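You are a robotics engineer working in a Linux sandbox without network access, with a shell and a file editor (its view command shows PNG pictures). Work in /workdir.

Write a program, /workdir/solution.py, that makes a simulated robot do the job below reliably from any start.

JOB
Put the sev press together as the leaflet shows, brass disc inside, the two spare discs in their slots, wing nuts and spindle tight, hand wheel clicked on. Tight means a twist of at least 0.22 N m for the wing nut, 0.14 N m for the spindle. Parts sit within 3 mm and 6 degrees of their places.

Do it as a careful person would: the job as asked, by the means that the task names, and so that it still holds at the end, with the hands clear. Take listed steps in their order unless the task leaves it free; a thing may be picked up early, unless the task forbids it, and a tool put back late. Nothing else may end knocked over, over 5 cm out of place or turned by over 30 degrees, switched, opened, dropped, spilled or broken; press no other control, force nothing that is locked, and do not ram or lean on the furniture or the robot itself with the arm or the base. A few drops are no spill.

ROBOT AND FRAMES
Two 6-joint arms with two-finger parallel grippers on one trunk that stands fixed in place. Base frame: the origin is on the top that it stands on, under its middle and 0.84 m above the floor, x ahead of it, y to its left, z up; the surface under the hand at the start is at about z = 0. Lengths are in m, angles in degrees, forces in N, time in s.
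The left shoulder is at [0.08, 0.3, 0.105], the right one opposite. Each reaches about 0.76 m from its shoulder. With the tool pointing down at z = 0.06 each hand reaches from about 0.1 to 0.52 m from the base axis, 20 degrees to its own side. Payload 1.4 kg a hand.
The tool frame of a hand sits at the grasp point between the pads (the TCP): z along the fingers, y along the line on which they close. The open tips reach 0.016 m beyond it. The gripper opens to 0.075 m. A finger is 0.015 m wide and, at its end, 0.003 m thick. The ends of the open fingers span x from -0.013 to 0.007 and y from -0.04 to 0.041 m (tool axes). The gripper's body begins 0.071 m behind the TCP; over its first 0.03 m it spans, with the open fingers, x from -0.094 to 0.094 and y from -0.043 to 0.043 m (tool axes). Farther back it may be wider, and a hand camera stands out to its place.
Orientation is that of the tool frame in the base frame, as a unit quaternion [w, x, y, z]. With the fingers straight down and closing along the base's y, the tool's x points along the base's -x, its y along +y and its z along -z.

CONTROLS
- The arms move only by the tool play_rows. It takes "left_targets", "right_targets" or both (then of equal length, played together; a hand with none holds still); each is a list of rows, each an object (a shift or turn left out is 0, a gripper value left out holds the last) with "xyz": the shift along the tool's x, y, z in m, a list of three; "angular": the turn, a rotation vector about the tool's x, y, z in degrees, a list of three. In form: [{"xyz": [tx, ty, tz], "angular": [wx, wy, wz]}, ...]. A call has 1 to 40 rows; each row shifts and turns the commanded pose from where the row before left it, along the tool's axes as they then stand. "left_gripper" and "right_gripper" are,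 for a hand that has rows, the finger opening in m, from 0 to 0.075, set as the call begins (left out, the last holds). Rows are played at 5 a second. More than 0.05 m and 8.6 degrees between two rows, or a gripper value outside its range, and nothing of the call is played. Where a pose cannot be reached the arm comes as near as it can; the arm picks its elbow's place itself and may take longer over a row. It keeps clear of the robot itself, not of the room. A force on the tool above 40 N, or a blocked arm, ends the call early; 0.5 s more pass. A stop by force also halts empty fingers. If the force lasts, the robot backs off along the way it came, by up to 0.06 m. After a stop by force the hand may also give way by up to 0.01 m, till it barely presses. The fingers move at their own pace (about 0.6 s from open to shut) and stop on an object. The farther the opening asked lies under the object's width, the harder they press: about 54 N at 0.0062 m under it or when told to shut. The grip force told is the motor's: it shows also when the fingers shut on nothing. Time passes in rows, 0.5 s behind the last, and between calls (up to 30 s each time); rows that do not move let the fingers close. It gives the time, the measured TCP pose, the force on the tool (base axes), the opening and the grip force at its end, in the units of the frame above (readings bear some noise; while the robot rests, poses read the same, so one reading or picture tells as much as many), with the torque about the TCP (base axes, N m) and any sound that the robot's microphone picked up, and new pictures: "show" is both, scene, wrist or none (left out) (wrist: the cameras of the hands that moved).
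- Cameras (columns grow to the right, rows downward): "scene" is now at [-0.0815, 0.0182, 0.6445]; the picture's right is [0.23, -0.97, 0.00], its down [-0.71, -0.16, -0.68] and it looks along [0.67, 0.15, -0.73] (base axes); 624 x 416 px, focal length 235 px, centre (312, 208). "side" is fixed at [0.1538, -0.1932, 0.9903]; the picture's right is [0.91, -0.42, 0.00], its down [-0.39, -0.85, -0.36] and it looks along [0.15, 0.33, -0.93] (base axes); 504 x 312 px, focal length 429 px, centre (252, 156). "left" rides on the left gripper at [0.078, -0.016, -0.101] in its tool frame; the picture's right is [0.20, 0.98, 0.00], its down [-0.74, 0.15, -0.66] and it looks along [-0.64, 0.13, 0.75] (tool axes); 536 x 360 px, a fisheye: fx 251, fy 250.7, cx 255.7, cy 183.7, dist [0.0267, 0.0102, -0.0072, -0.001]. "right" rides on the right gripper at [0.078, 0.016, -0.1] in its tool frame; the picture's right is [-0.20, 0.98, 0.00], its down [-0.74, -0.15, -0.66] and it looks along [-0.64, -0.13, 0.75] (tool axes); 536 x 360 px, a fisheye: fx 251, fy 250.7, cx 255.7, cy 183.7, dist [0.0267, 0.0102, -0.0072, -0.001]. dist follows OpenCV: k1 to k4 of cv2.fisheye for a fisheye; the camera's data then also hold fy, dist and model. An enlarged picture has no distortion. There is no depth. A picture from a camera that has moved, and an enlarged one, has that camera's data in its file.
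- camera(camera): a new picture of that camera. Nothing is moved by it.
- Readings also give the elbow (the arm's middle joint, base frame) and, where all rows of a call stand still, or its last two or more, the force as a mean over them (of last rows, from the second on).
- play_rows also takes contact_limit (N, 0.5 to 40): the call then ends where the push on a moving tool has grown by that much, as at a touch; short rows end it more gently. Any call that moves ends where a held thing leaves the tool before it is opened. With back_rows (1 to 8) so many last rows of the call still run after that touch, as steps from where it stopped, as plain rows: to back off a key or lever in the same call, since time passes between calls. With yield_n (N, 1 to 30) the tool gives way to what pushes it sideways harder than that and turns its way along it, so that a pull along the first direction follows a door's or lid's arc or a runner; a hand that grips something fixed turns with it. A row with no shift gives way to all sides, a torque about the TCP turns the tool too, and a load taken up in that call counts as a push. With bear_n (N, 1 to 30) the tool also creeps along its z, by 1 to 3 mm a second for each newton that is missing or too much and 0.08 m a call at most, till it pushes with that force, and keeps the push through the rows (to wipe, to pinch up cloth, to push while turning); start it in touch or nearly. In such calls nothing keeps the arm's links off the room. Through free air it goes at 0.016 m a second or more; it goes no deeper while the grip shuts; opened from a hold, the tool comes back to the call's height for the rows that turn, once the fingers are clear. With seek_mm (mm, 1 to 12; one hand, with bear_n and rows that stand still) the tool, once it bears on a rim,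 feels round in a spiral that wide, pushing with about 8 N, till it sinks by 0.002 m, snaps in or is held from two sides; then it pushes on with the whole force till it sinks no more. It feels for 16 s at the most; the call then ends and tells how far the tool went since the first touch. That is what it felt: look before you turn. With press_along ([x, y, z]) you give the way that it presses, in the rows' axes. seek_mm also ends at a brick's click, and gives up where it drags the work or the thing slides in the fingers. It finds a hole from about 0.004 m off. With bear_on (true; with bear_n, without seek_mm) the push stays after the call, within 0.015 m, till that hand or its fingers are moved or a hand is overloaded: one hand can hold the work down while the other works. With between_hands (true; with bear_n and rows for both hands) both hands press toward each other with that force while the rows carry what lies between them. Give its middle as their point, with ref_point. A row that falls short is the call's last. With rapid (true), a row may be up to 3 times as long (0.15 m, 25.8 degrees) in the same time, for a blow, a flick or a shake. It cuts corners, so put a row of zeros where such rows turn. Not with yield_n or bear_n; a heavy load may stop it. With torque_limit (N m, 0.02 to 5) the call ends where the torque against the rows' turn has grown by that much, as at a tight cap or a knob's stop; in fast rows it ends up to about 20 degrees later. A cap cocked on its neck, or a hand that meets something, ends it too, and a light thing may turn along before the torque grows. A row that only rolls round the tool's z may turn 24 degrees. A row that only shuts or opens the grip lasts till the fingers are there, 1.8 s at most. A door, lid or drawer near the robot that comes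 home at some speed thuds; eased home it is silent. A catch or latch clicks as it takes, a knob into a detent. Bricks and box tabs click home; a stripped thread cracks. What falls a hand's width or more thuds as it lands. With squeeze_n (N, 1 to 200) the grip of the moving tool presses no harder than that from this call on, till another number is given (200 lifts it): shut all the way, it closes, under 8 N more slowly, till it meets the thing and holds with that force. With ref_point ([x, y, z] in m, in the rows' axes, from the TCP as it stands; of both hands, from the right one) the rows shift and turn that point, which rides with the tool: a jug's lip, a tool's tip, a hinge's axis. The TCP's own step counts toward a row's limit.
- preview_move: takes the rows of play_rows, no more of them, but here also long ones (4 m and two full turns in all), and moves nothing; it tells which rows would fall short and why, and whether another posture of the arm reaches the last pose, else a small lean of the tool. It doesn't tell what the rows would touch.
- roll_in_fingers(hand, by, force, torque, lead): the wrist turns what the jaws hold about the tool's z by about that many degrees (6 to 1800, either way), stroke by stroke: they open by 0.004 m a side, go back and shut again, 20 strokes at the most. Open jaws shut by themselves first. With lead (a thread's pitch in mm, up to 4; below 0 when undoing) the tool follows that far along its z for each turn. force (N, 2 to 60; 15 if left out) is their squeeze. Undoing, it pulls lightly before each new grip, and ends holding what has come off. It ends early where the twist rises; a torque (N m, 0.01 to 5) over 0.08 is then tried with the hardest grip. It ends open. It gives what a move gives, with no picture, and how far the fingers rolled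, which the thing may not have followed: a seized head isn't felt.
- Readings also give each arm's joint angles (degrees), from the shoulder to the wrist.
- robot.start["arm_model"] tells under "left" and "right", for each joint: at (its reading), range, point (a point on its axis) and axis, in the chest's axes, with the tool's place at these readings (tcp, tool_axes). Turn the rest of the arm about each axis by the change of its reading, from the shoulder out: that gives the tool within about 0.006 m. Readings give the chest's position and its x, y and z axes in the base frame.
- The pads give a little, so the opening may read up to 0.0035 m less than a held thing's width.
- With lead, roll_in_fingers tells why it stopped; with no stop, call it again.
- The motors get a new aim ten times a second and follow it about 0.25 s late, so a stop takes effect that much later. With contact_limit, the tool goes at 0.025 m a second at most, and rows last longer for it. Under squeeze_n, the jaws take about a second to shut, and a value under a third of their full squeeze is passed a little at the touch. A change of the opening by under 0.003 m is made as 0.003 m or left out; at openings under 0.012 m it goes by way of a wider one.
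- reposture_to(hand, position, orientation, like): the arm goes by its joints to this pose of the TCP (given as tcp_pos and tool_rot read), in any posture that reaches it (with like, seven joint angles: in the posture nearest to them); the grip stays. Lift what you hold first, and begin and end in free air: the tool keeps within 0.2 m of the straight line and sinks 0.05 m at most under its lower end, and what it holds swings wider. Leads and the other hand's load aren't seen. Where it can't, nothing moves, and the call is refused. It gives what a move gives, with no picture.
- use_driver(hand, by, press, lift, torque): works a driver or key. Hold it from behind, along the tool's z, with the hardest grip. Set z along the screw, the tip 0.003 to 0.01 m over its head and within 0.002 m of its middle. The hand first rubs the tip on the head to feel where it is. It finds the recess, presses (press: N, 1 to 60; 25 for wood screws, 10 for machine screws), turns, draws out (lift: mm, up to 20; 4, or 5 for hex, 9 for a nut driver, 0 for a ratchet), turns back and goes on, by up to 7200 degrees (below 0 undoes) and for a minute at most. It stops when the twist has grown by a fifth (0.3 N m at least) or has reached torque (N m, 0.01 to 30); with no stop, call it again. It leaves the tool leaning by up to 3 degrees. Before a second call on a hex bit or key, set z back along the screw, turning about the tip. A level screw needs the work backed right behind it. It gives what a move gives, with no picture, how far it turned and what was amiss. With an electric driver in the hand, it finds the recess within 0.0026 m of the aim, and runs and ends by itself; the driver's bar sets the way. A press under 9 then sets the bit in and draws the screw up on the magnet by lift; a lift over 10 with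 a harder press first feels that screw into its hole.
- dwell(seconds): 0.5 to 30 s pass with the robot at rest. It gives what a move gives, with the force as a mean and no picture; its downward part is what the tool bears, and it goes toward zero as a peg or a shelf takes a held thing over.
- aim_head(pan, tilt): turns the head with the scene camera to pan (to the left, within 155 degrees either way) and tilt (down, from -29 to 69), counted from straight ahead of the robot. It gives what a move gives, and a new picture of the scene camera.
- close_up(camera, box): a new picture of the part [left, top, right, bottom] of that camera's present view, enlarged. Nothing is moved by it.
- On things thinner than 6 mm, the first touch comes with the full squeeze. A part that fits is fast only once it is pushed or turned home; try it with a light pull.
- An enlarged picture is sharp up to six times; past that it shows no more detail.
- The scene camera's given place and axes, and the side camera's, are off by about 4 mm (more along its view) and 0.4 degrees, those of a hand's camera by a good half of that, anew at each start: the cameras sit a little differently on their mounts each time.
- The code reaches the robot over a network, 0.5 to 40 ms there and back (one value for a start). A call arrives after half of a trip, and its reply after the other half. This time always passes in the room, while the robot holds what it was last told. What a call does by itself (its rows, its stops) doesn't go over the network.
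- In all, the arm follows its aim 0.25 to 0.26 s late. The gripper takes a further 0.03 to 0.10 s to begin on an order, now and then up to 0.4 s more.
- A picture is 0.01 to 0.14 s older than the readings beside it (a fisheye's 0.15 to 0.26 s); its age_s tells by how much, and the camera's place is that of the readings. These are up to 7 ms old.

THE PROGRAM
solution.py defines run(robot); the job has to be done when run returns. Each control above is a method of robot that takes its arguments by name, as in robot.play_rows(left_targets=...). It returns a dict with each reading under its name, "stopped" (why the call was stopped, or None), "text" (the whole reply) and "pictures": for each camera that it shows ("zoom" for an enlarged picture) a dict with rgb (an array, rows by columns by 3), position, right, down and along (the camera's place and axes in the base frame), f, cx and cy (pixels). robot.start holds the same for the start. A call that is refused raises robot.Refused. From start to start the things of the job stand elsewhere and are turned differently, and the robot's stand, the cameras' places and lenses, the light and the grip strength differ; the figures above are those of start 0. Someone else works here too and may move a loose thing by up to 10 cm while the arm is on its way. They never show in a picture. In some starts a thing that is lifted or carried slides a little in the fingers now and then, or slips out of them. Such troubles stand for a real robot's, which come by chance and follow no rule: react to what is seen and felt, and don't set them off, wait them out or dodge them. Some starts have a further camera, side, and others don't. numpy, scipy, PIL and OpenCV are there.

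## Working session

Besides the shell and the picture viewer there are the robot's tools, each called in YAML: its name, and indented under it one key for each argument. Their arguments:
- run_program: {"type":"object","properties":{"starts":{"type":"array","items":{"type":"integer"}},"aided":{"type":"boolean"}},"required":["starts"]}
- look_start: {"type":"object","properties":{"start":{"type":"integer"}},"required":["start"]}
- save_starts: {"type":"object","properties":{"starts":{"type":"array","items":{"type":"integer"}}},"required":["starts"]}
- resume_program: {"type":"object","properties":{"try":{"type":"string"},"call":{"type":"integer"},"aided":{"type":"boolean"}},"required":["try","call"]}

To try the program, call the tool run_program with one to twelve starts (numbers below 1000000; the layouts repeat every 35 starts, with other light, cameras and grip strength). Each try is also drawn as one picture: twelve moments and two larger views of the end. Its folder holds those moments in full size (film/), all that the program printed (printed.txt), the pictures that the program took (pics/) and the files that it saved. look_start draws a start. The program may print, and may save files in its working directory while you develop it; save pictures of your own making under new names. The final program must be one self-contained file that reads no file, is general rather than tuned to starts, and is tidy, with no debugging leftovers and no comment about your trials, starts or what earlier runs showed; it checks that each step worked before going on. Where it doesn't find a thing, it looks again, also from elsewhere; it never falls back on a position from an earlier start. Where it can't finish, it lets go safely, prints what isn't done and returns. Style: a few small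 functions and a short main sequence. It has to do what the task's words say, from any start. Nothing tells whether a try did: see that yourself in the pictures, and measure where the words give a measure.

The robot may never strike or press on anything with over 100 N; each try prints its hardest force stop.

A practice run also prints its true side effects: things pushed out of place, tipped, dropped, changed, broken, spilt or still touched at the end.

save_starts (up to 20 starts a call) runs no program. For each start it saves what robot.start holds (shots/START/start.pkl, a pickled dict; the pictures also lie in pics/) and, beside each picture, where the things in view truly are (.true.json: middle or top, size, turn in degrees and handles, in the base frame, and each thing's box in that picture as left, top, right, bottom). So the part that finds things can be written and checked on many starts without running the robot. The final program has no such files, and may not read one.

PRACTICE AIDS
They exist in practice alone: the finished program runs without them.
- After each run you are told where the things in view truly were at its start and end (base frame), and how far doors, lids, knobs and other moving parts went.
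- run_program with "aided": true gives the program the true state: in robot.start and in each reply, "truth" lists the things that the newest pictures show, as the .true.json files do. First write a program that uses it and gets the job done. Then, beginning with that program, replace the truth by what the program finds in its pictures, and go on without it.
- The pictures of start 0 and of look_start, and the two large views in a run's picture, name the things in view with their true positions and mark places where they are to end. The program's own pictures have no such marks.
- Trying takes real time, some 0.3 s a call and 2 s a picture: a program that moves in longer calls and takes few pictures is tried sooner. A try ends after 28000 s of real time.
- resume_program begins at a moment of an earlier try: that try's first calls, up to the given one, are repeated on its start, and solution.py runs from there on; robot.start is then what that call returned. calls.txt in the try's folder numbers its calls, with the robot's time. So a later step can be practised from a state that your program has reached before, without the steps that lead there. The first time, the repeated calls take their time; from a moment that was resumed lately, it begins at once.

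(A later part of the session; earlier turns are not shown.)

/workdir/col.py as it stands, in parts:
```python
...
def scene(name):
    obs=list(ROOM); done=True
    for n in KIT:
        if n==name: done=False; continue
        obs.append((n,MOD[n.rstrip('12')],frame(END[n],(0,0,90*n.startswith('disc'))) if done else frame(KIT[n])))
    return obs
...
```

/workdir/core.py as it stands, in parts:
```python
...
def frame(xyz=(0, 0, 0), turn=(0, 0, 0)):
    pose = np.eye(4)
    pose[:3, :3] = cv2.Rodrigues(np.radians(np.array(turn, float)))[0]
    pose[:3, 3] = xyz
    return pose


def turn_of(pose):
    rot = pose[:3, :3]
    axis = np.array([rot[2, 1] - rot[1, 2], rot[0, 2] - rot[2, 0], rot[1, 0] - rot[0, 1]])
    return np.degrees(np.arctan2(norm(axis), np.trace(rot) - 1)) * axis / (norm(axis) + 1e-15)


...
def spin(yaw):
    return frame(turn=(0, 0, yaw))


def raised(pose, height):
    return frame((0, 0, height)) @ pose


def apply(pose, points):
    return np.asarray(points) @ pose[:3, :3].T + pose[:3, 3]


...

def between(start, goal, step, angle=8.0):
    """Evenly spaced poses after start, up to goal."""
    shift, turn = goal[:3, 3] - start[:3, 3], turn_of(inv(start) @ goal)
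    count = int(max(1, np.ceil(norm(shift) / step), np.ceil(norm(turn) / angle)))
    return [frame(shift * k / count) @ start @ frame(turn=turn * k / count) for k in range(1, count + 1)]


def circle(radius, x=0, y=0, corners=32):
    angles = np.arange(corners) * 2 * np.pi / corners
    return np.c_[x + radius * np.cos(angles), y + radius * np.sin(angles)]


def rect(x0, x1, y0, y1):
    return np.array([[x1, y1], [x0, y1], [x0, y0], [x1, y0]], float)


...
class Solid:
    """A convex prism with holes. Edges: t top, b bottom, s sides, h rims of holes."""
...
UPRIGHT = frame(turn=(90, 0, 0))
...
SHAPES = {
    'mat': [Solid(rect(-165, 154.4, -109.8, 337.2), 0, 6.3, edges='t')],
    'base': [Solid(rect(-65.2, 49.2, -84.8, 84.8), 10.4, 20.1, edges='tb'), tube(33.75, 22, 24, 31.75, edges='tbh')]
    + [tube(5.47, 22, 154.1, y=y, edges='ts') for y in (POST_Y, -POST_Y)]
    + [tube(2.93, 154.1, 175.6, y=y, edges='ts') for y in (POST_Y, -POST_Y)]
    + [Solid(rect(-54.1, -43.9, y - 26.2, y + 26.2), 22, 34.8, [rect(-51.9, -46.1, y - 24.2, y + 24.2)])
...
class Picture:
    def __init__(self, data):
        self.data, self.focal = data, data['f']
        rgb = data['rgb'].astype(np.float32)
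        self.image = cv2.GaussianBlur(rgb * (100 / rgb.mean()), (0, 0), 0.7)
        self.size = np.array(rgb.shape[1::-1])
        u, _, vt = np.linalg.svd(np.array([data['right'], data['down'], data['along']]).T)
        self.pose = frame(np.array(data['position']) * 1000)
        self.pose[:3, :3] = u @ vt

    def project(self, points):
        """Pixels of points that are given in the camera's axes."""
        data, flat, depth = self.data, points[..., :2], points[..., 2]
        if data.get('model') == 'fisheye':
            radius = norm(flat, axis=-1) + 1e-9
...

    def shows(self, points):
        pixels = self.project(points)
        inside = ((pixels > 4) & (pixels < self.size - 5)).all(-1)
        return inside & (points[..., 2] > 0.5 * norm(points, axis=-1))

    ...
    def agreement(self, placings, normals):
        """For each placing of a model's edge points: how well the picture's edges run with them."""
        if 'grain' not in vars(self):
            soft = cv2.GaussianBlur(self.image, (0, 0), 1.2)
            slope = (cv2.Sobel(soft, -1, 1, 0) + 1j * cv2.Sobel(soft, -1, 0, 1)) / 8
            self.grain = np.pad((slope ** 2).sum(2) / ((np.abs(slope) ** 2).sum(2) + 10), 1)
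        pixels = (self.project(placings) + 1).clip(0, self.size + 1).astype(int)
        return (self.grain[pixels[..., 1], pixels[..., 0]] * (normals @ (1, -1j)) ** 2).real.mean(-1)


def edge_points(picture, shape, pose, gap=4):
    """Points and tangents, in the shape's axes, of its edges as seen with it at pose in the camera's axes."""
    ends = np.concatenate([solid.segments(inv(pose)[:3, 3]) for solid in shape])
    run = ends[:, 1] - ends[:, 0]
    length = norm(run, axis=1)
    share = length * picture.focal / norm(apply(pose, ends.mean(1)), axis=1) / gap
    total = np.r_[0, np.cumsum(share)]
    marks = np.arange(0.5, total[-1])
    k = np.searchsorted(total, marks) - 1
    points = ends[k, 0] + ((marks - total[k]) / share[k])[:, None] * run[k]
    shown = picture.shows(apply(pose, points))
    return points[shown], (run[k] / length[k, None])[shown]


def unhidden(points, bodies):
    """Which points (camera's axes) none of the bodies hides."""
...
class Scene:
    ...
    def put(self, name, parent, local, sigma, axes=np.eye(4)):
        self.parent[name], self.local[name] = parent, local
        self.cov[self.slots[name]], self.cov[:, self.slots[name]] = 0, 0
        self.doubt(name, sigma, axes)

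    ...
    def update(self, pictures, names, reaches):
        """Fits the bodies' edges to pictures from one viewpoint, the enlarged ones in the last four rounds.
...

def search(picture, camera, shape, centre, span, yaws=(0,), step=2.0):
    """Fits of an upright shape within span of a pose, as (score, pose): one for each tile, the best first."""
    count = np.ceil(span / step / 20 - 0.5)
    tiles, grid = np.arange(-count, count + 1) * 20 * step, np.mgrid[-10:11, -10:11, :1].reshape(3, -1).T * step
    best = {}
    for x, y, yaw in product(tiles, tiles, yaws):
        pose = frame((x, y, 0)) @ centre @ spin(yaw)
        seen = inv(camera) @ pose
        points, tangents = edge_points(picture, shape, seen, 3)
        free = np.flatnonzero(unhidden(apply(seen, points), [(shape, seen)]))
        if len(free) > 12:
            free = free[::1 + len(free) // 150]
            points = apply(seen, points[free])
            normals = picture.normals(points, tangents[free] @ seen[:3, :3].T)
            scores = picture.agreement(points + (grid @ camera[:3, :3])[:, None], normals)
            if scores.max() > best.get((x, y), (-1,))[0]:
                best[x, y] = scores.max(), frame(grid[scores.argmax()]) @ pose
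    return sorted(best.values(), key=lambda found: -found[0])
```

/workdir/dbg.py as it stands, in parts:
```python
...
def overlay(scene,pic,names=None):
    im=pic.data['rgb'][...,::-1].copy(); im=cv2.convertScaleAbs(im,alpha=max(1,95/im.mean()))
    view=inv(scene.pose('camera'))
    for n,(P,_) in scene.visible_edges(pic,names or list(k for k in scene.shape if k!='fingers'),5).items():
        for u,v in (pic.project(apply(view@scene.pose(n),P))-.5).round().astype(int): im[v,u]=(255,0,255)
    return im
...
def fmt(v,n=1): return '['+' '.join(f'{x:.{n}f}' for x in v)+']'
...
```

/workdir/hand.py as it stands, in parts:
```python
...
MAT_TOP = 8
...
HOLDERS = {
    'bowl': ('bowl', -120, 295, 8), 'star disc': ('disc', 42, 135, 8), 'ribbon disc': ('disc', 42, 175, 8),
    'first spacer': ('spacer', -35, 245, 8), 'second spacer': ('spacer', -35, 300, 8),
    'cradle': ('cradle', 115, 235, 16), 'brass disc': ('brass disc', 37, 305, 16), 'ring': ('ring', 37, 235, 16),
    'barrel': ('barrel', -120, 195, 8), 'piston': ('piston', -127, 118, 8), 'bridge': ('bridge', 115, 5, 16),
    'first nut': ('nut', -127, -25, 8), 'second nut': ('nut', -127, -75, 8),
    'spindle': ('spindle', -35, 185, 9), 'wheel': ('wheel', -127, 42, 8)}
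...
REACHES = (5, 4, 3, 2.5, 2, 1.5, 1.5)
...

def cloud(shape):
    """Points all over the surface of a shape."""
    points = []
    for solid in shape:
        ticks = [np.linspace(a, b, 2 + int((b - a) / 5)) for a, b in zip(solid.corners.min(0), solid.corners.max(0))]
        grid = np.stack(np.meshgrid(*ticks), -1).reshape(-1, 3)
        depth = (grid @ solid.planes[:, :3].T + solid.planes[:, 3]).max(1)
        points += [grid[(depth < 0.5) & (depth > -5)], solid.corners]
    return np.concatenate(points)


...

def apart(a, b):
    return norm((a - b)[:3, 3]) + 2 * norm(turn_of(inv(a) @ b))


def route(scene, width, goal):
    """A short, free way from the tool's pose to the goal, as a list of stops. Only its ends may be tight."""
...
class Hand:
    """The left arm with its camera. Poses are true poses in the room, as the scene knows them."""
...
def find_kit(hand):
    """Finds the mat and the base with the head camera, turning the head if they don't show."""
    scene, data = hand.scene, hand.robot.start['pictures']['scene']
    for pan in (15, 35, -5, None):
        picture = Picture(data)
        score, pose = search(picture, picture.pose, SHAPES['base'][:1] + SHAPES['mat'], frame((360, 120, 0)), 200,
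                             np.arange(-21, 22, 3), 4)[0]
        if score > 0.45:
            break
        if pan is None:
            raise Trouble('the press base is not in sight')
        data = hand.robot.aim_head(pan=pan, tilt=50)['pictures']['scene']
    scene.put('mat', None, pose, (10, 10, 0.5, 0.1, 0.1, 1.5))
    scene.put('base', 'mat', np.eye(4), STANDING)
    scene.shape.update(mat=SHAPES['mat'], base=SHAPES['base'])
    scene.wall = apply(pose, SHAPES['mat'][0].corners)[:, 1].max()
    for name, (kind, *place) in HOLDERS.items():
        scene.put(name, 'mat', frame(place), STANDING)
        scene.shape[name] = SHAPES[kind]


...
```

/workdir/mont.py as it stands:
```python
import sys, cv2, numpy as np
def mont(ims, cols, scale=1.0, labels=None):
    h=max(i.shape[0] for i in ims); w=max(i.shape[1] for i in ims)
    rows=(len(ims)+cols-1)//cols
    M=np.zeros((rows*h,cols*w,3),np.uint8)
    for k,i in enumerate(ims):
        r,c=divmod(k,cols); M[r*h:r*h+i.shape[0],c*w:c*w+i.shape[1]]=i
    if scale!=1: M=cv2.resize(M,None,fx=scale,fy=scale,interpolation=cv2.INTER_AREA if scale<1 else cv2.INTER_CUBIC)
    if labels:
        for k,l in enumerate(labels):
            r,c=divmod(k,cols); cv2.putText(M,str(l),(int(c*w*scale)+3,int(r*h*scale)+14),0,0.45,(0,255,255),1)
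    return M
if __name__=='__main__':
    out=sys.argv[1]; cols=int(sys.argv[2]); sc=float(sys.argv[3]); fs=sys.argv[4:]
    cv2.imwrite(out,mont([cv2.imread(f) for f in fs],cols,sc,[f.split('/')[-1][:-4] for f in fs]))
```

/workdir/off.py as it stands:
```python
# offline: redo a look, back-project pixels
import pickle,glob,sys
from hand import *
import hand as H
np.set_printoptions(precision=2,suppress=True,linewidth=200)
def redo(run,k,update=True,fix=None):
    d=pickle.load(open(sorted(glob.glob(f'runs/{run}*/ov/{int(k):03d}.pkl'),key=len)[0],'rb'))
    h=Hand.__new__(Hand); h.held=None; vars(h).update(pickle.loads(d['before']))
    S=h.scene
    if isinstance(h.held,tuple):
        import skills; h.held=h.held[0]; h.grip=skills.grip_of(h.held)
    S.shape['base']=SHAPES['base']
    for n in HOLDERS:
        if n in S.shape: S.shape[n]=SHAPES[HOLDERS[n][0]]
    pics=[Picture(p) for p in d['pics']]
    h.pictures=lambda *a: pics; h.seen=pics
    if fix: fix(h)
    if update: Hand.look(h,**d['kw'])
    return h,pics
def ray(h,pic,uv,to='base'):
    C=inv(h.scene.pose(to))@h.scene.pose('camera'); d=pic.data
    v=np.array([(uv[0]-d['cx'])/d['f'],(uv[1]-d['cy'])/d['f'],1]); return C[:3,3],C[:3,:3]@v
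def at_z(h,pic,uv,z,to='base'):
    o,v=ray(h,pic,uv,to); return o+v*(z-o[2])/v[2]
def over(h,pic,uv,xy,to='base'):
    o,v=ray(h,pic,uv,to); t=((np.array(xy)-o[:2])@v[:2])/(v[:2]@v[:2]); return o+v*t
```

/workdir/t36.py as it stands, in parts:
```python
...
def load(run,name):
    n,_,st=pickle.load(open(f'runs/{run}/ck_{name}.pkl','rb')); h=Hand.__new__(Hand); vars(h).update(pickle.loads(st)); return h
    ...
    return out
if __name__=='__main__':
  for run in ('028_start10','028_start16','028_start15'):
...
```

View /workdir/tmp/a.png

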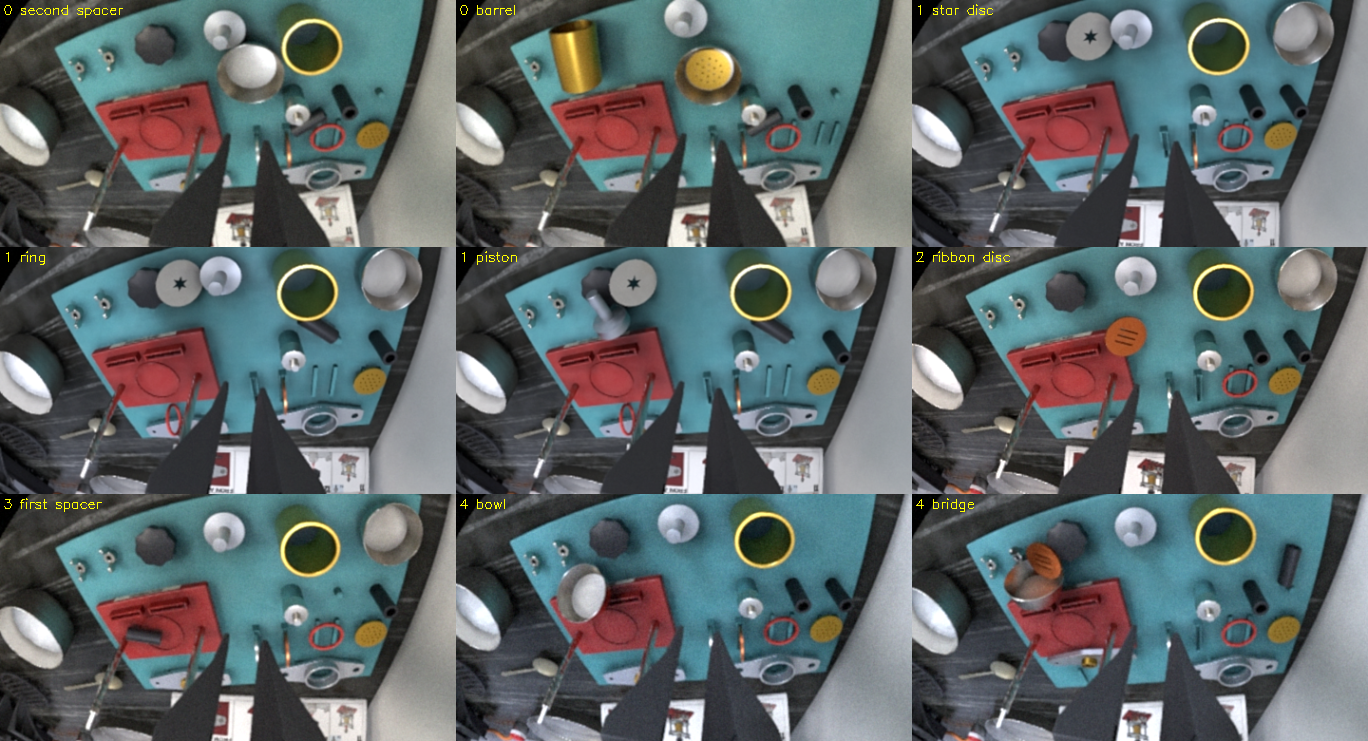

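```bash
cd /workdir && python - <<'EOF'
s=open('core.py').read()
a=s.index('def search(')
s=s[:a]+'''def search(picture, camera, shape, centre, span, turns, step=2.0):
    """The best fit of a shape, as (score, pose), for each of its turns and each level tile within span of a pose."""
    count = np.ceil(span / step / 20 - 0.5)
    tiles, grid = np.arange(-count, count + 1) * 20 * step, np.mgrid[-10:11, -10:11, :1].reshape(3, -1).T * step
    found = []
    for x, y, turn in product(tiles, tiles, turns):
        pose = frame((x, y, 0)) @ centre @ turn
        seen = inv(camera) @ pose
        points, tangents = edge_points(picture, shape, seen, 3)
        free = np.flatnonzero(unhidden(apply(seen, points), [(shape, seen)]))
        if len(free) > 12:
            free = free[::1 + len(free) // 150]
            points = apply(seen, points[free])
            normals = picture.normals(points, tangents[free] @ seen[:3, :3].T)
            scores = picture.agreement(points + (grid @ camera[:3, :3])[:, None], normals)
            found.append((scores.max(), frame(grid[scores.argmax()]) @ pose))
    return found


def best_of(found, count):
    """The poses of the best fits that differ clearly from each other."""
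    poses = []
    for _, pose in sorted(found, key=lambda fit: -fit[0]):
        if len(poses) < count and all(apart(pose, other) > 36 for other in poses):
            poses.append(pose)
    return poses


def changes(*shots):
    """The points just above the mat at which two pictures, each with its camera's pose over the mat, differ."""
    ground = np.stack(np.mgrid[-260:260, -200:430, 15:16], -1)[:, :, 0]
    seen = [apply(inv(camera), ground) for _, camera in shots]
    old, new = (cv2.remap(picture.image, (picture.project(points) - 0.5).astype(np.float32), None, cv2.INTER_LINEAR)
                for (picture, _), points in zip(shots, seen))
    excess = np.maximum(cv2.erode(old, np.ones((5, 5))) - new, new - cv2.dilate(old, np.ones((5, 5)))).max(2)
    return ground[(excess > 14) & shots[0][0].shows(seen[0]) & shots[1][0].shows(seen[1])]
'''
s=s.replace('''        self.pose[:3, :3] = u @ vt

    def project''','''        self.pose[:3, :3] = u @ vt
        soft = cv2.GaussianBlur(self.image, (0, 0), 1.2)
        slope = (cv2.Sobel(soft, -1, 1, 0) + 1j * cv2.Sobel(soft, -1, 0, 1)) / 8
        self.grain = np.pad((slope ** 2).sum(2) / ((np.abs(slope) ** 2).sum(2) + 10), 1)

    def project''')
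a=s.index("        if 'grain' not in vars"); b=s.index("        pixels = (self.project(placings)")
s=s[:a]+s[b:]
s=s.replace('''.real.mean(-1)

''','''.real.mean(-1)

    def only_near(self, points):
        """A copy in which only the edges near these points count toward an agreement."""
        part, mask = deepcopy(self), np.zeros(self.grain.shape)
        mask[tuple((self.project(points) + 1).astype(int).T[::-1])] = 1
        part.grain *= cv2.dilate(mask, np.ones((9, 9)))
        return part

''')
s=s.replace('''def between(start''','''def apart(a, b):
    return norm((a - b)[:3, 3]) + 2 * norm(turn_of(inv(a) @ b))


def between(start''')
open('core.py','w').write(s)
s=open('hand.py').read()
s=s.replace('''def apart(a, b):
    return norm((a - b)[:3, 3]) + 2 * norm(turn_of(inv(a) @ b))


''','')
s=s.replace('''        score, pose = search(picture, picture.pose, SHAPES['base'][:1] + SHAPES['mat'], frame((360, 120, 0)), 200,
                             np.arange(-21, 22, 3), 4)[0]
''','''        score, pose = max(search(picture, picture.pose, SHAPES['base'][:1] + SHAPES['mat'], frame((360, 120, 0)), 200,
                                 [spin(yaw) for yaw in range(-21, 22, 3)], 4), key=lambda fit: fit[0])
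''')
open('hand.py','w').write(s)
EOF
cat > fall.py <<'EOF'
from skills import *
TWO_SIDED = ('disc', 'spacer', 'brass disc', 'ring', 'barrel')
LEVELS = (8, 22, 50, 78, 105, 130, 155)
LOOSE = (3, 3, 3, 8, 8, 8)

def middle_of(kind):
    """The axes at a part's middle, with z along its own axis."""
    heights = np.concatenate([solid.corners[:, 2] for solid in SHAPES[kind]])
    return raised(UPRIGHT if kind == 'disc' else np.eye(4), (heights.min() + heights.max()) / 2)


def attitudes(kind):
    """Poses of a part that cover all the ways in which it may lie, with its middle over the origin."""
    corners = np.concatenate([solid.corners for solid in SHAPES[kind]])
    step = np.clip(700 / norm(np.ptp(corners, axis=0)), 9, 18)
    rolls = np.arange(0, 180, step) if kind in ('cradle', 'bridge', 'nut') else [0]
    for tilt in np.arange(0, 64 if kind in ('cradle', 'bridge') else 95 if kind in TWO_SIDED else 140, step):
        for way, roll in product(np.linspace(0, 360, 1 + int(360 * np.sin(np.radians(tilt)) / step), endpoint=False), rolls):
            pose = spin(way) @ frame(turn=(0, tilt, 0)) @ spin(roll - way) @ inv(middle_of(kind))
            yield raised(pose, -apply(pose, corners)[:, 2].min())


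def fallen(scene, name, before, now, count=6):
    """The likeliest poses of a lost part, at the places where the picture has changed since it stood in its holder."""
    (picture, camera), kind = now, HOLDERS[name][0]
    points = changes(before, now)
    points = points[unhidden(apply(inv(camera), points), [(scene.shape['fingers'], inv(scene.local['camera']))])]
    picture, turns, found = picture.only_near(apply(inv(camera), points)), list(attitudes(kind)), []
    points = points[::10]
    for _ in range(4):
        near = norm(points[:, None] - points, axis=2) < 35
        if near.sum(1).max(initial=0) < 6:
            break
        blob = near[(near.sum(1) * np.exp(-norm(points - scene.local[name][:3, 3], axis=1) / 150)).argmax()]
        ray, points = points[blob].mean(0) - camera[:3, 3], points[~blob]
        for level in LEVELS:
            x, y, _ = camera[:3, 3] + ray * (level + 12 - camera[2, 3]) / ray[2]
            if level == MAT_TOP or abs(x) < 70 and abs(y) < 90:
                found += search(picture, camera, scene.shape[name], frame((x, y, level)), 20, turns)
    return found,picture
EOF
cat > t40.py <<'EOF'
import pickle,glob,sys,time,os,re
import dbg; from dbg import fmt,overlay,mont
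from off import *
Hand.look=dbg._look
from fall import *
def before(run,name,view):
    txt=open(f'runs/{run}/trace.txt').read(); i=txt.index('===== '+name)
    k=int(re.search(r'look (\d+) view_from',txt[i:]).group(1)) if view==0 else {1:2,2:4}[view]
    h,p=redo(run,k); return p[0],inv(h.scene.pose('mat'))@h.scene.pose('camera')
def case(s,name,view=0):
    run=f'032_start{s}'; st,d=pickle.load(open(f'runs/{run}/drop_{name}_{view}.pkl','rb')); h=Hand.__new__(Hand); vars(h).update(pickle.loads(st)); S=h.scene
    S.shape[name]=SHAPES[HOLDERS[name][0]]; h.seen=[Picture(d)]; h.fits={}
    return h,before(run,name,view),(h.seen[0],inv(S.pose('mat'))@S.pose('camera'))
L=[(0,'second spacer'),(0,'barrel'),(1,'star disc'),(1,'ring'),(1,'piston'),(2,'ribbon disc'),(3,'first spacer'),(4,'bowl'),(4,'bridge'),(0,'second nut'),(4,'second nut'),(4,'wheel'),(4,'ribbon disc'),(5,'star disc'),(1,'first spacer'),(5,'spindle')]
if __name__=='__main__':
  ims=[]
  for s,name in L:
    h,b,n=case(s,name); S=h.scene; t=time.time(); found,part=fallen(S,name,b,n); kind=HOLDERS[name][0]; t=time.time()-t
    P=best_of(found,8); res=[]
    for p in P:
        T=deepcopy(S); T.put(name,'mat',p,LOOSE,middle_of(kind)); f=T.update(h.seen,[name],REACHES).get(name,0); M=T.local[name]@middle_of(kind)
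        res.append((f,[sc for sc,q in found if q is p][0],M[:3,3],np.degrees(np.arccos(M[2,2])),T))
    print(s,name,f'{t:.0f}s',pickle.load(open(f'runs/032_start{s}/drop_{name}_t.pkl','rb')))
    for r in res[:4]: print(f'    {r[1]:.2f} {r[0]:.2f}',fmt(r[2],0),f'{r[3]:.0f}',end='')
    print(flush=True)
    if not res: continue
    T=max(res,key=lambda r:r[0]*r[1])[4]; im=overlay(T,h.seen[0],[name]); u,v=h.seen[0].project(apply(inv(T.pose('camera'))@T.pose(name),middle_of(kind)[:3,3])).clip(55,(480,300)).astype(int)
    ims.append(cv2.resize(im[v-55:v+55,u-55:u+55],None,fx=2.5,fy=2.5,interpolation=cv2.INTER_CUBIC))
  cv2.imwrite('tmp/a.png',mont(ims,4))
EOF
time python t40.py
```

```text
0 second spacer 3s [([7.0, 207.0, 18.0], 90, -145.0), ([-35.0, 246.0, 33.0], 0, -90.0)]
    0.64 0.72 [-15 215 34] 36    0.56 0.62 [115 -2 29] 62    0.56 0.00 [111 7 19] 87    0.55 0.00 [113 5 19] 87
0 barrel 4s [([-127.0, 3.0, 32.0], 90, 76.0)]
    0.62 0.47 [-128 17 43] 72    0.60 0.62 [-121 19 48] 65    0.57 0.67 [-130 25 49] 55    0.57 0.41 [-122 35 46] 65
1 star disc 5s [([-138.0, 78.0, 23.0], 148, -81.0)]
    0.93 0.79 [-129 77 28] 42    0.90 0.91 [-128 76 25] 34    0.88 0.92 [-127 75 22] 31    0.87 0.85 [-127 74 18] 21
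1 ring 11s [([58.0, 7.0, 40.0], 91, 2.0)]
    0.79 0.83 [72 54 32] 67    0.71 0.72 [74 2 33] 88    0.70 0.73 [74 2 33] 91    0.70 0.63 [17 77 74] 71
1 piston 8s [([-120.0, 41.0, 38.0], 68, -109.0)]
    0.52 0.44 [41 67 30] 129    0.50 0.59 [41 59 30] 128    0.49 0.62 [41 64 30] 128    0.47 0.42 [32 62 41] 121
2 ribbon disc 3s [([-71.0, 94.0, 20.0], 155, 56.0)]
    0.94 0.88 [-56 93 22] 27    0.91 0.66 [-63 95 30] 60    0.90 0.87 [-55 92 18] 24    0.88 0.51 [-52 91 13] 10
3 first spacer 5s [([-39.0, 306.0, 34.0], 0, -89.0), ([-17.0, -15.0, 34.0], 95, 151.0)]
    0.68 0.74 [-10 -19 34] 83    0.67 0.69 [-18 -14 39] 78    0.65 0.72 [-1 -28 23] 79    0.61 0.69 [-13 -17 33] 92
4 bowl 13s [([-82.0, -10.0, 38.0], 44, 139.0)]
    0.77 0.77 [-71 -8 38] 43    0.74 0.58 [-75 -6 47] 117    0.69 0.54 [-76 -9 46] 112    0.68 0.59 [-73 -1 44] 116
4 bridge 236s [([49.0, 4.0, 28.0], 24, -84.0)]
    0.51 0.53 [39 -35 41] 46    0.50 0.44 [59 8 64] 58    0.50 0.49 [45 -17 35] 41    0.50 0.28 [92 -40 59] 42
0 second nut 19s [([-126.0, -25.0, 17.0], 0, -8.0), ([-24.0, -63.0, 32.0], 0, -8.0)]
    0.58 0.57 [225 225 27] 132    0.54 0.55 [-27 -68 37] 134    0.50 0.50 [-23 -65 38] 116    0.49 0.22 [214 221 24] 83
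4 second nut 37s [([-137.0, -30.0, 20.0], 16, -18.0), ([-74.0, -139.0, 10.0], 0, -51.0)]
    0.54 0.61 [-63 -131 25] 82    0.53 0.39 [-64 -129 26] 81    0.53 0.48 [-67 -129 26] 84    0.53 0.49 [-71 -121 27] 134
4 wheel 3s [([-113.0, 38.0, 23.0], 19, -95.0)]
    0.90 0.56 [-125 10 31] 140    0.88 0.89 [-126 9 30] 140    0.88 0.87 [-128 15 34] 109    0.86 0.54 [-124 10 31] 140
4 ribbon disc 3s [([-124.0, 5.0, 25.0], 21, -109.0)]
    0.83 0.74 [-110 3 19] 19    0.72 0.57 [-116 13 33] 85    0.67 0.47 [-75 -18 32] 64    0.66 0.57 [-116 13 34] 94
5 star disc 3s [([1.0, 141.0, 34.0], 90, 8.0)]
    0.80 0.50 [67 130 33] 87    0.75 0.82 [48 70 33] 78    0.67 0.60 [75 131 34] 88    0.65 0.89 [7 85 75] 78
1 first spacer 1s [([-45.0, 302.0, 34.0], 0, -91.0), ([-65.0, 222.0, 19.0], 90, -37.0)]
    0.56 0.59 [-56 226 31] 50    0.51 0.51 [-58 225 34] 26    0.45 0.56 [-60 218 27] 60    0.44 0.52 [-62 219 33] 20
5 spindle 12s [([-46.0, 34.0, 54.0], 0, -86.0)]
    0.86 0.47 [-38 39 77] 136    0.85 0.61 [-2 11 31] 48    0.85 0.68 [-16 22 47] 136    0.84 0.50 [-39 39 76] 136
real	6m10.428s
user	6m16.091s
sys	0m0.908s
```

View /workdir/tmp/a.png

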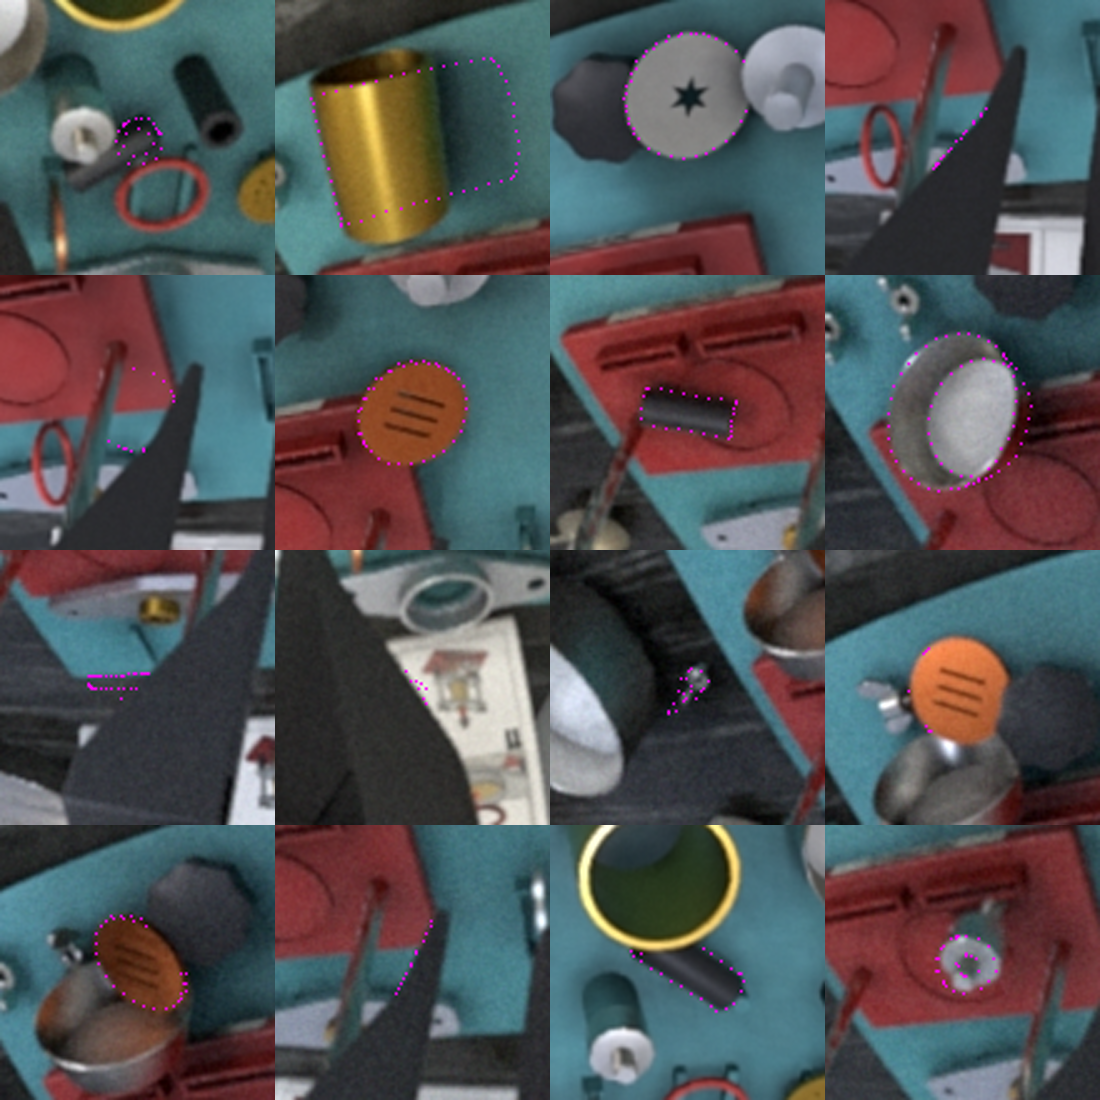

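```bash
cd /workdir && cat > t41.py <<'EOF'
from t40 import *
def novelty(now,before):
    (picture,camera),(earlier,old_camera)=now,before; data=picture.data
    flat=(np.dstack(np.meshgrid(*map(np.arange,picture.size)))+.5-(data['cx'],data['cy']))/picture.focal
    radius,angles=norm(flat,axis=2,keepdims=True),np.linspace(0,1.6,99)
    angle=np.interp(radius,angles*np.polyval([*data['dist'][::-1],1],angles**2),angles)
    rays=np.dstack([flat*np.sin(angle)/radius,np.cos(angle)])@camera[:3,:3].T
    ground=camera[:3,3]+rays*(camera[2,3]-15)/np.maximum(-rays[...,2:],.1)
    old=cv2.remap(earlier.image,(earlier.project(apply(inv(old_camera),ground))-.5).astype(np.float32),None,cv2.INTER_LINEAR,borderMode=cv2.BORDER_REPLICATE)
    def feat(im):
        l=np.log(cv2.GaussianBlur(im,(0,0),.8)+15); return l-0.75*l.mean(2,keepdims=True)
    old,new=feat(old),feat(picture.image); k=np.ones((3,3))
    return norm(np.maximum(cv2.erode(old,k)-new,new-cv2.dilate(old,k)).clip(0),axis=2)
ims=[]
for s,name in L[:12]:
    h,b,n=case(s,name); e=novelty(n,b); ims.append(cv2.applyColorMap((e[:260,:480]/0.5*255).clip(0,255).astype(np.uint8),cv2.COLORMAP_INFERNO))
cv2.imwrite('tmp/a.png',mont(ims,3,0.8,[f'{s} {n}' for s,n in L[:12]]))
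EOF
python t41.py
```

```text
(no output)
```

View /workdir/tmp/a.png

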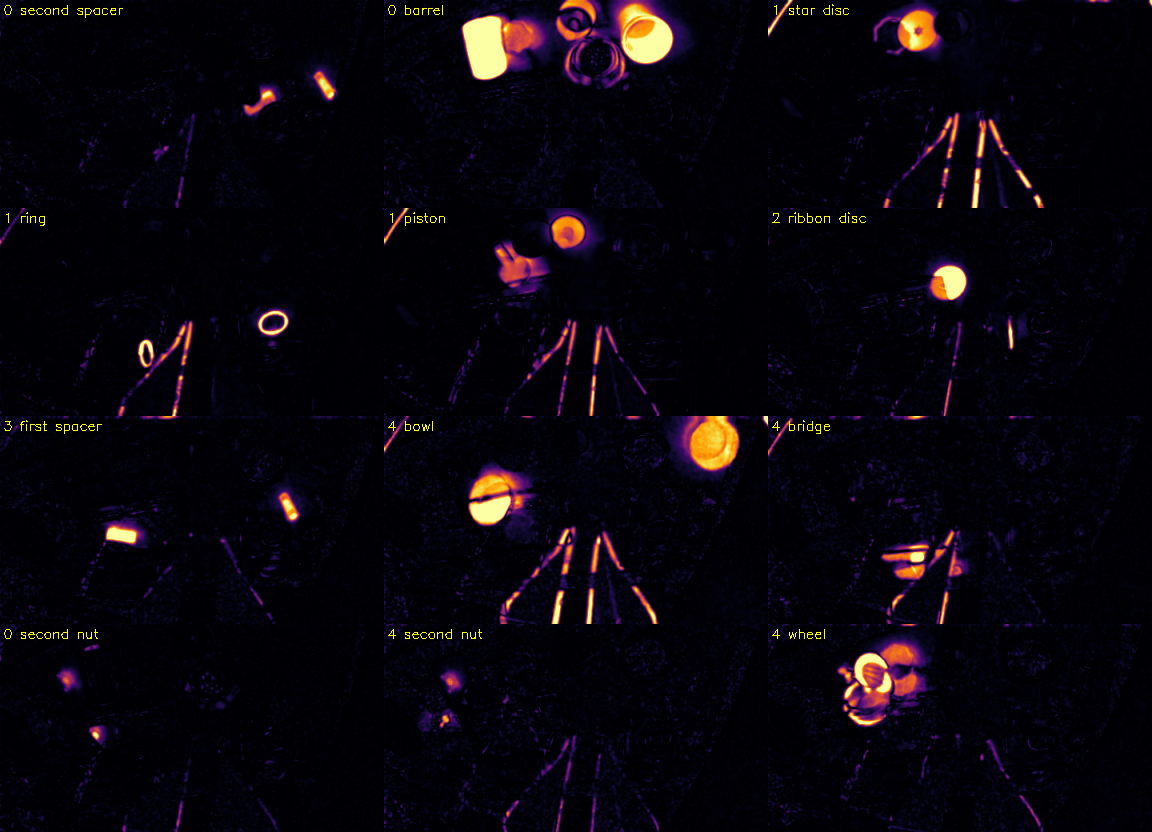

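```bash
cd /workdir && python - <<'EOF'
s=open('core.py').read()
a=s.index('def search(')
s=s[:a]+'''def own_edges(picture, shape, seen):
    """Points (camera's axes) and normals of the edges that a shape alone would show."""
    points, tangents = edge_points(picture, shape, seen, 3)
    free = unhidden(apply(seen, points), [(shape, seen)])
    points = apply(seen, points[free])
    return points, picture.normals(points, tangents[free] @ seen[:3, :3].T)


def search(picture, camera, shape, centre, span, yaws, step=2.0):
    """The best fit of an upright shape, as (score, pose), for each yaw and each tile within span of a pose."""
    count = np.ceil(span / step / 20 - 0.5)
    tiles, grid = np.arange(-count, count + 1) * 20 * step, np.mgrid[-10:11, -10:11, :1].reshape(3, -1).T * step
    for x, y, yaw in product(tiles, tiles, yaws):
        pose = frame((x, y, 0)) @ centre @ spin(yaw)
        points, normals = own_edges(picture, shape, inv(camera) @ pose)
        if len(points) > 12:
            skip = 1 + len(points) // 150
            scores = picture.agreement(points[::skip] + (grid @ camera[:3, :3])[:, None], normals[::skip])
            yield scores.max(), frame(grid[scores.argmax()]) @ pose


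def best_of(found, count):
    """The poses of the best fits that differ clearly from each other."""
    poses = []
    for _, pose in sorted(found, key=lambda fit: -fit[0]):
        if len(poses) < count and all(apart(pose, other) > 36 for other in poses):
            poses.append(pose)
    return poses


class Changes:
    """What is new in a picture of the hand camera. Each picture comes with its camera's pose over the mat."""

    def __init__(self, picture, camera, earlier, earlier_camera, fingers):
        self.picture, self.camera, rays = picture, camera, picture.rays()
        self.rays = rays @ camera[:3, :3].T
        pixels = earlier.project(apply(inv(earlier_camera), self.on_level(self.rays, 15))) - 0.5
        old = cv2.remap(earlier.image, pixels.astype(np.float32), None, cv2.INTER_LINEAR)
        old, new = (light - 0.8 * light.mean(2, keepdims=True) for light in np.log([old + 15, picture.image + 15]))
        excess = norm(np.maximum(cv2.erode(old, None) - new, new - cv2.dilate(old, None)).clip(0), axis=2)
        hidden = ~unhidden(500 * rays.reshape(-1, 3), [fingers]).reshape(excess.shape)
        hidden |= ((pixels < 2) | (pixels > picture.size - 3)).any(2) | (rays[..., 2] < 0.5)
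        self.gain = ((excess - 0.12) / 0.15).clip(-0.4, 1) * (1 - cv2.dilate(np.float32(hidden), None, iterations=8))
        self.grain = picture.grain[1:-1, 1:-1] * cv2.dilate(np.float32(self.gain > 0), None, iterations=4)

    def on_level(self, rays, height):
        return self.camera[:3, 3] + rays * (self.camera[2, 3] - height) / np.maximum(-rays[..., 2:], 0.1)

    def spots(self, near, count):
        """The directions of the largest changed patches, of those near a point rather than far ones."""
        weight = cv2.GaussianBlur(self.gain.clip(0), (0, 0), 12)
        ground = self.on_level(self.rays, 15)
        for _ in range(count):
            peak = np.unravel_index((weight * np.exp(-norm(ground - near, axis=2) / 120)).argmax(), weight.shape)
            if weight[peak] > 0.02:
                yield self.rays[peak]
            weight = weight * (norm(ground - ground[peak], axis=2) > 40)

    def match(self, shape, surface, pose, reach):
        """The level shift, within reach, at which a shape best covers the change and follows its edges, as (score, pose)."""
        picture, seen = self.picture, inv(self.camera) @ pose
        points, normals = own_edges(picture, shape, seen)
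        shifts = np.mgrid[-reach:reach + 1:2, -reach:reach + 1:2, :1].reshape(3, -1).T
        middle = apply(seen, surface.mean(0))
        moves = picture.project(middle + shifts @ self.camera[:3, :3]) - picture.project(middle)
        cells = np.unique(picture.project(apply(seen, surface)) // 4, axis=0) * 4 + 2

        def read(image, pixels):
            pixels = (pixels + moves[:, None]).clip(0, picture.size - 1).astype(int)
            return image[pixels[..., 1], pixels[..., 0]]

        scores = read(self.gain, cells).sum(1) + 1.5 * (read(self.grain, picture.project(points)) @ (normals @ (1, -1j)) ** 2).real
        return scores.max(), frame(shifts[scores.argmax()]) @ pose
'''
a=s.index("    def only_near"); b=s.index("\ndef edge_points")
s=s[:a].rstrip('\n')+'\n\n'+s[b:]
s=s.replace('''    def shows(self, points):''','''    def rays(self):
        """The direction of each pixel of a fisheye picture."""
        flat = (np.dstack(np.meshgrid(*map(np.arange, self.size))) + 0.5 - (self.data['cx'], self.data['cy'])) / self.focal
        radius, angles = norm(flat, axis=2, keepdims=True) + 1e-9, np.linspace(0, 1.5, 99)
        angle = np.interp(radius, angles * np.polyval([*self.data['dist'][::-1], 1], angles ** 2), angles)
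        return np.dstack([flat * np.sin(angle) / radius, np.cos(angle)])

    def shows(self, points):''')
open('core.py','w').write(s)
s=open('hand.py').read()
s=s.replace("[spin(yaw) for yaw in range(-21, 22, 3)], 4)","range(-21, 22, 3), 4)")
s=s.replace('''def cloud(shape):
    """Points all over the surface of a shape."""
    points = []
    for solid in shape:
        ticks = [np.linspace(a, b, 2 + int((b - a) / 5)) for a, b in zip(solid.corners.min(0), solid.corners.max(0))]
        grid = np.stack(np.meshgrid(*ticks), -1).reshape(-1, 3)
        depth = (grid @ solid.planes[:, :3].T + solid.planes[:, 3]).max(1)
        points += [grid[(depth < 0.5) & (depth > -5)], solid.corners]
''','''def cloud(shape, gap=5):
    """Points all over the surface of a shape."""
    points = []
    for solid in shape:
        ticks = [np.linspace(a, b, 2 + int((b - a) / gap)) for a, b in zip(solid.corners.min(0), solid.corners.max(0))]
        grid = np.stack(np.meshgrid(*ticks), -1).reshape(-1, 3)
        depth, *holes = ((grid @ planes[:, :3].T + planes[:, 3]).max(1) for planes in (solid.planes, *solid.holes))
        points += [grid[(depth < 0.5) & (depth > -gap) & (np.min([-depth, *holes], 0) > -0.5)], solid.corners]
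''')
open('hand.py','w').write(s)
s=open('fall.py').read()
a=s.index('def attitudes')
s=s[:a]+'''def attitudes(kind):
    """Poses of a part that cover the ways in which it may lie, with its middle over the origin."""
    corners = np.concatenate([solid.corners for solid in SHAPES[kind]])
    step, long = np.clip(800 / norm(np.ptp(corners, axis=0)), 10, 20), kind in ('cradle', 'bridge')
    rolls = range(-42, 43, 6) if long else range(0, 180, 20) if kind == 'nut' else [0]
    for tilt in np.arange(0, 35 if long else 95 if kind in TWO_SIDED else 130, step):
        for way, roll in product(np.linspace(0, 360, 1 + int(360 * np.sin(np.radians(tilt)) / step), endpoint=False), rolls):
            pose = spin(way) @ frame(turn=(0, tilt, 0)) @ spin(roll - way) @ inv(middle_of(kind))
            yield raised(pose, -apply(pose, corners)[:, 2].min())


def fallen(scene, name, changes):
    """Fits of a lost part in any attitude, at the changed spots of a picture."""
    shape, poses = scene.shape[name], list(attitudes(HOLDERS[name][0]))
    surface = cloud(shape, 3)
    for ray, level in product(changes.spots(scene.local[name][:3, 3], 4), LEVELS):
        x, y, _ = changes.on_level(ray, level + 12)
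        if level == MAT_TOP or abs(x) < 70 and abs(y) < 90:
            yield from (changes.match(shape, surface, frame((x, y, level)) @ pose, 20) for pose in poses)
'''
open('fall.py','w').write(s)
s=open('t40.py').read()
s=s.replace("found,part=fallen(S,name,b,n)","C=Changes(*n,*b,(S.shape['fingers'],inv(S.local['camera']))); found=list(fallen(S,name,C))")
s=s.replace("P=best_of(found,8); res=[]","P=best_of(found,12); res=[]; surf=cloud(SHAPES[kind],3)")
s=s.replace("[sc for sc,q in found if q is p][0]","C.match(SHAPES[kind],surf,T.local[name],0)[0]")
s=s.replace("    for r in res[:4]:","    res.sort(key=lambda r:-r[0]*r[1])\n    for r in res[:4]:").replace("{r[1]:.2f}","{r[1]:.0f}")
s=s.replace("  for s,name in L:","  for s,name in L[int(sys.argv[1])::2]:").replace("'tmp/a.png'","f'tmp/a{sys.argv[1]}.png'")
open('t40.py','w').write(s)
EOF
export OMP_NUM_THREADS=1 OPENBLAS_NUM_THREADS=1; (python t40.py 0 > tmp/o0 2>&1 & python t40.py 1 > tmp/o1 2>&1; wait); cat tmp/o0 tmp/o1; python mont.py tmp/a.png 1 0.9 tmp/a0.png tmp/a1.png
```

```text
0 second spacer 1s [([7.0, 207.0, 18.0], 90, -145.0), ([-35.0, 246.0, 33.0], 0, -90.0)]
    62 0.62 [-19 211 35] 30    61 0.60 [-0 204 21] 88    53 0.61 [-11 203 29] 52    48 0.61 [-15 204 33] 41
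1 star disc 2s [([-138.0, 78.0, 23.0], 148, -81.0)]
    217 0.93 [-128 75 23] 32    223 0.87 [-128 76 26] 39    220 0.83 [-129 77 26] 36    204 0.84 [-127 74 19] 23
1 piston 4s [([-120.0, 41.0, 38.0], 68, -109.0)]
    113 0.63 [-110 40 39] 64    110 0.56 [-107 36 32] 74    109 0.42 [-108 42 41] 51    110 0.42 [-105 36 28] 123
3 first spacer 4s [([-39.0, 306.0, 34.0], 0, -89.0), ([-17.0, -15.0, 34.0], 95, 151.0)]
    98 0.74 [-16 -15 40] 74    95 0.75 [-14 -16 34] 93    97 0.61 [-37 8 67] 77    97 0.58 [-42 11 72] 52
4 bridge 86s [([49.0, 4.0, 28.0], 24, -84.0)]
    142 0.54 [40 15 46] 28    143 0.49 [24 29 63] 28    140 0.49 [-53 60 149] 30    130 0.44 [7 39 74] 26
4 second nut 6s [([-137.0, -30.0, 20.0], 16, -18.0), ([-74.0, -139.0, 10.0], 0, -51.0)]
    33 0.50 [-69 -120 25] 75    31 0.46 [-66 -132 22] 39    27 0.51 [-67 -127 26] 94    31 0.40 [-67 -126 20] 38
4 ribbon disc 2s [([-124.0, 5.0, 25.0], 21, -109.0)]
    159 0.77 [-111 3 19] 20    160 0.67 [-110 3 18] 19    152 0.58 [-115 13 33] 86    153 0.57 [-116 13 33] 94
1 first spacer 1s [([-45.0, 302.0, 34.0], 0, -91.0), ([-65.0, 222.0, 19.0], 90, -37.0)]
    86 0.61 [-56 225 29] 55    88 0.48 [-57 224 32] 49    83 0.49 [-60 223 33] 20    77 0.51 [-61 220 32] 20
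0 barrel 5s [([-127.0, 3.0, 32.0], 90, 76.0)]
    391 0.74 [-127 2 32] 90    390 0.66 [-130 26 49] 55    360 0.47 [-125 17 48] 60    332 0.49 [-130 7 39] 79
1 ring 6s [([58.0, 7.0, 40.0], 91, 2.0)]
    100 0.70 [73 0 34] 93    91 0.74 [73 2 34] 91    106 0.63 [60 11 47] 90    97 0.64 [73 3 33] 84
2 ribbon disc 2s [([-71.0, 94.0, 20.0], 155, 56.0)]
    191 0.87 [-55 92 19] 24    192 0.86 [-57 93 23] 29    191 0.84 [-55 92 20] 23    171 0.80 [-61 92 23] 35
4 bowl 7s [([-82.0, -10.0, 38.0], 44, 139.0)]
    295 0.78 [-70 -9 37] 43    266 0.60 [-73 -0 45] 118    260 0.61 [-74 1 46] 117    258 0.60 [-75 -6 46] 117
0 second nut 17s [([-126.0, -25.0, 17.0], 0, -8.0), ([-24.0, -63.0, 32.0], 0, -8.0)]
    38 0.60 [-26 -64 32] 1    41 0.53 [-29 -54 35] 40    31 0.61 [-28 -61 35] 18    34 0.52 [-70 -6 94] 115
4 wheel 3s [([-113.0, 38.0, 23.0], 19, -95.0)]
    132 0.61 [-123 5 22] 13    121 0.65 [-125 1 32] 62    123 0.63 [-124 1 29] 57    115 0.62 [-124 0 27] 44
5 star disc 1s [([1.0, 141.0, 34.0], 90, 8.0)]
    30 0.54 [25 143 33] 82    28 0.53 [31 144 34] 89    27 0.55 [28 139 33] 90    31 0.47 [30 143 34] 90
5 spindle 9s [([-46.0, 34.0, 54.0], 0, -86.0)]
    116 0.67 [-34 34 52] 9    114 0.60 [-32 33 53] 17    106 0.61 [-15 24 48] 46    111 0.55 [-24 28 50] 35
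```

View /workdir/tmp/a.png

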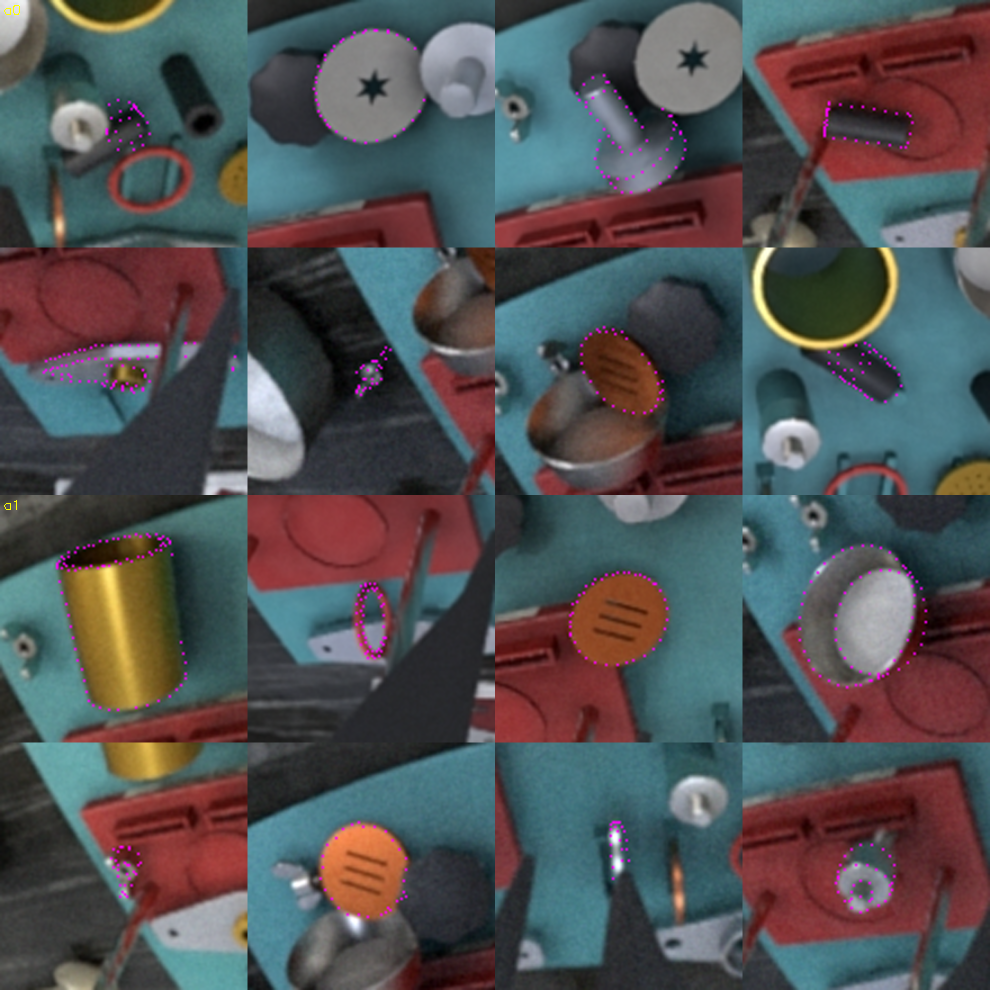

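```bash
cd /workdir && grep view_from runs/028_start11/looks.txt | tail -2 | cut -c1-40; cat > t42.py <<'EOF'
from off import *
import dbg; Hand.look=dbg._look
k=int(sys.argv[1]); h,p=redo('028_start11',k); S=h.scene; cam=inv(S.pose('base'))@S.pose('camera'); pic=p[0]
def box(x,y,dx,dy,z): return Solid(rect(x-dx,x+dx,y-dy,y+dy),8,z)
H=[box(42,y,26,5,21) for y in (135,175)]+[Solid(circle(5,-35,y),8,20) for y in (245,300)]+[Solid(circle(11,-35,185),8,33)]
H+=[box(37,y+s,half,3,16) for y,half in((235,27),(305,21)) for s in(-14,14)]+[box(115,y+s,28,3,16) for y in (235,5) for s in (-40,40)]
im=cv2.resize(cv2.convertScaleAbs(pic.data['rgb'][60:240,130:500,::-1],alpha=1.5),None,fx=3.5,fy=3.5,interpolation=cv2.INTER_CUBIC)
P,_=own_edges(pic,H,inv(cam))
for u,v in ((pic.project(P)-(130,60))*3.5).astype(int): cv2.circle(im,(u,v),1,(255,0,255),-1)
cv2.imwrite('tmp/a.png',im)
EOF
python t42.py $(grep view_from runs/028_start11/looks.txt | tail -1 | cut -d' ' -f2)
```

```text
look 175 view_from t=1128 d=[-0.2   0.18
look 182 view_from t=1165 d=[-0.36  0.38
```

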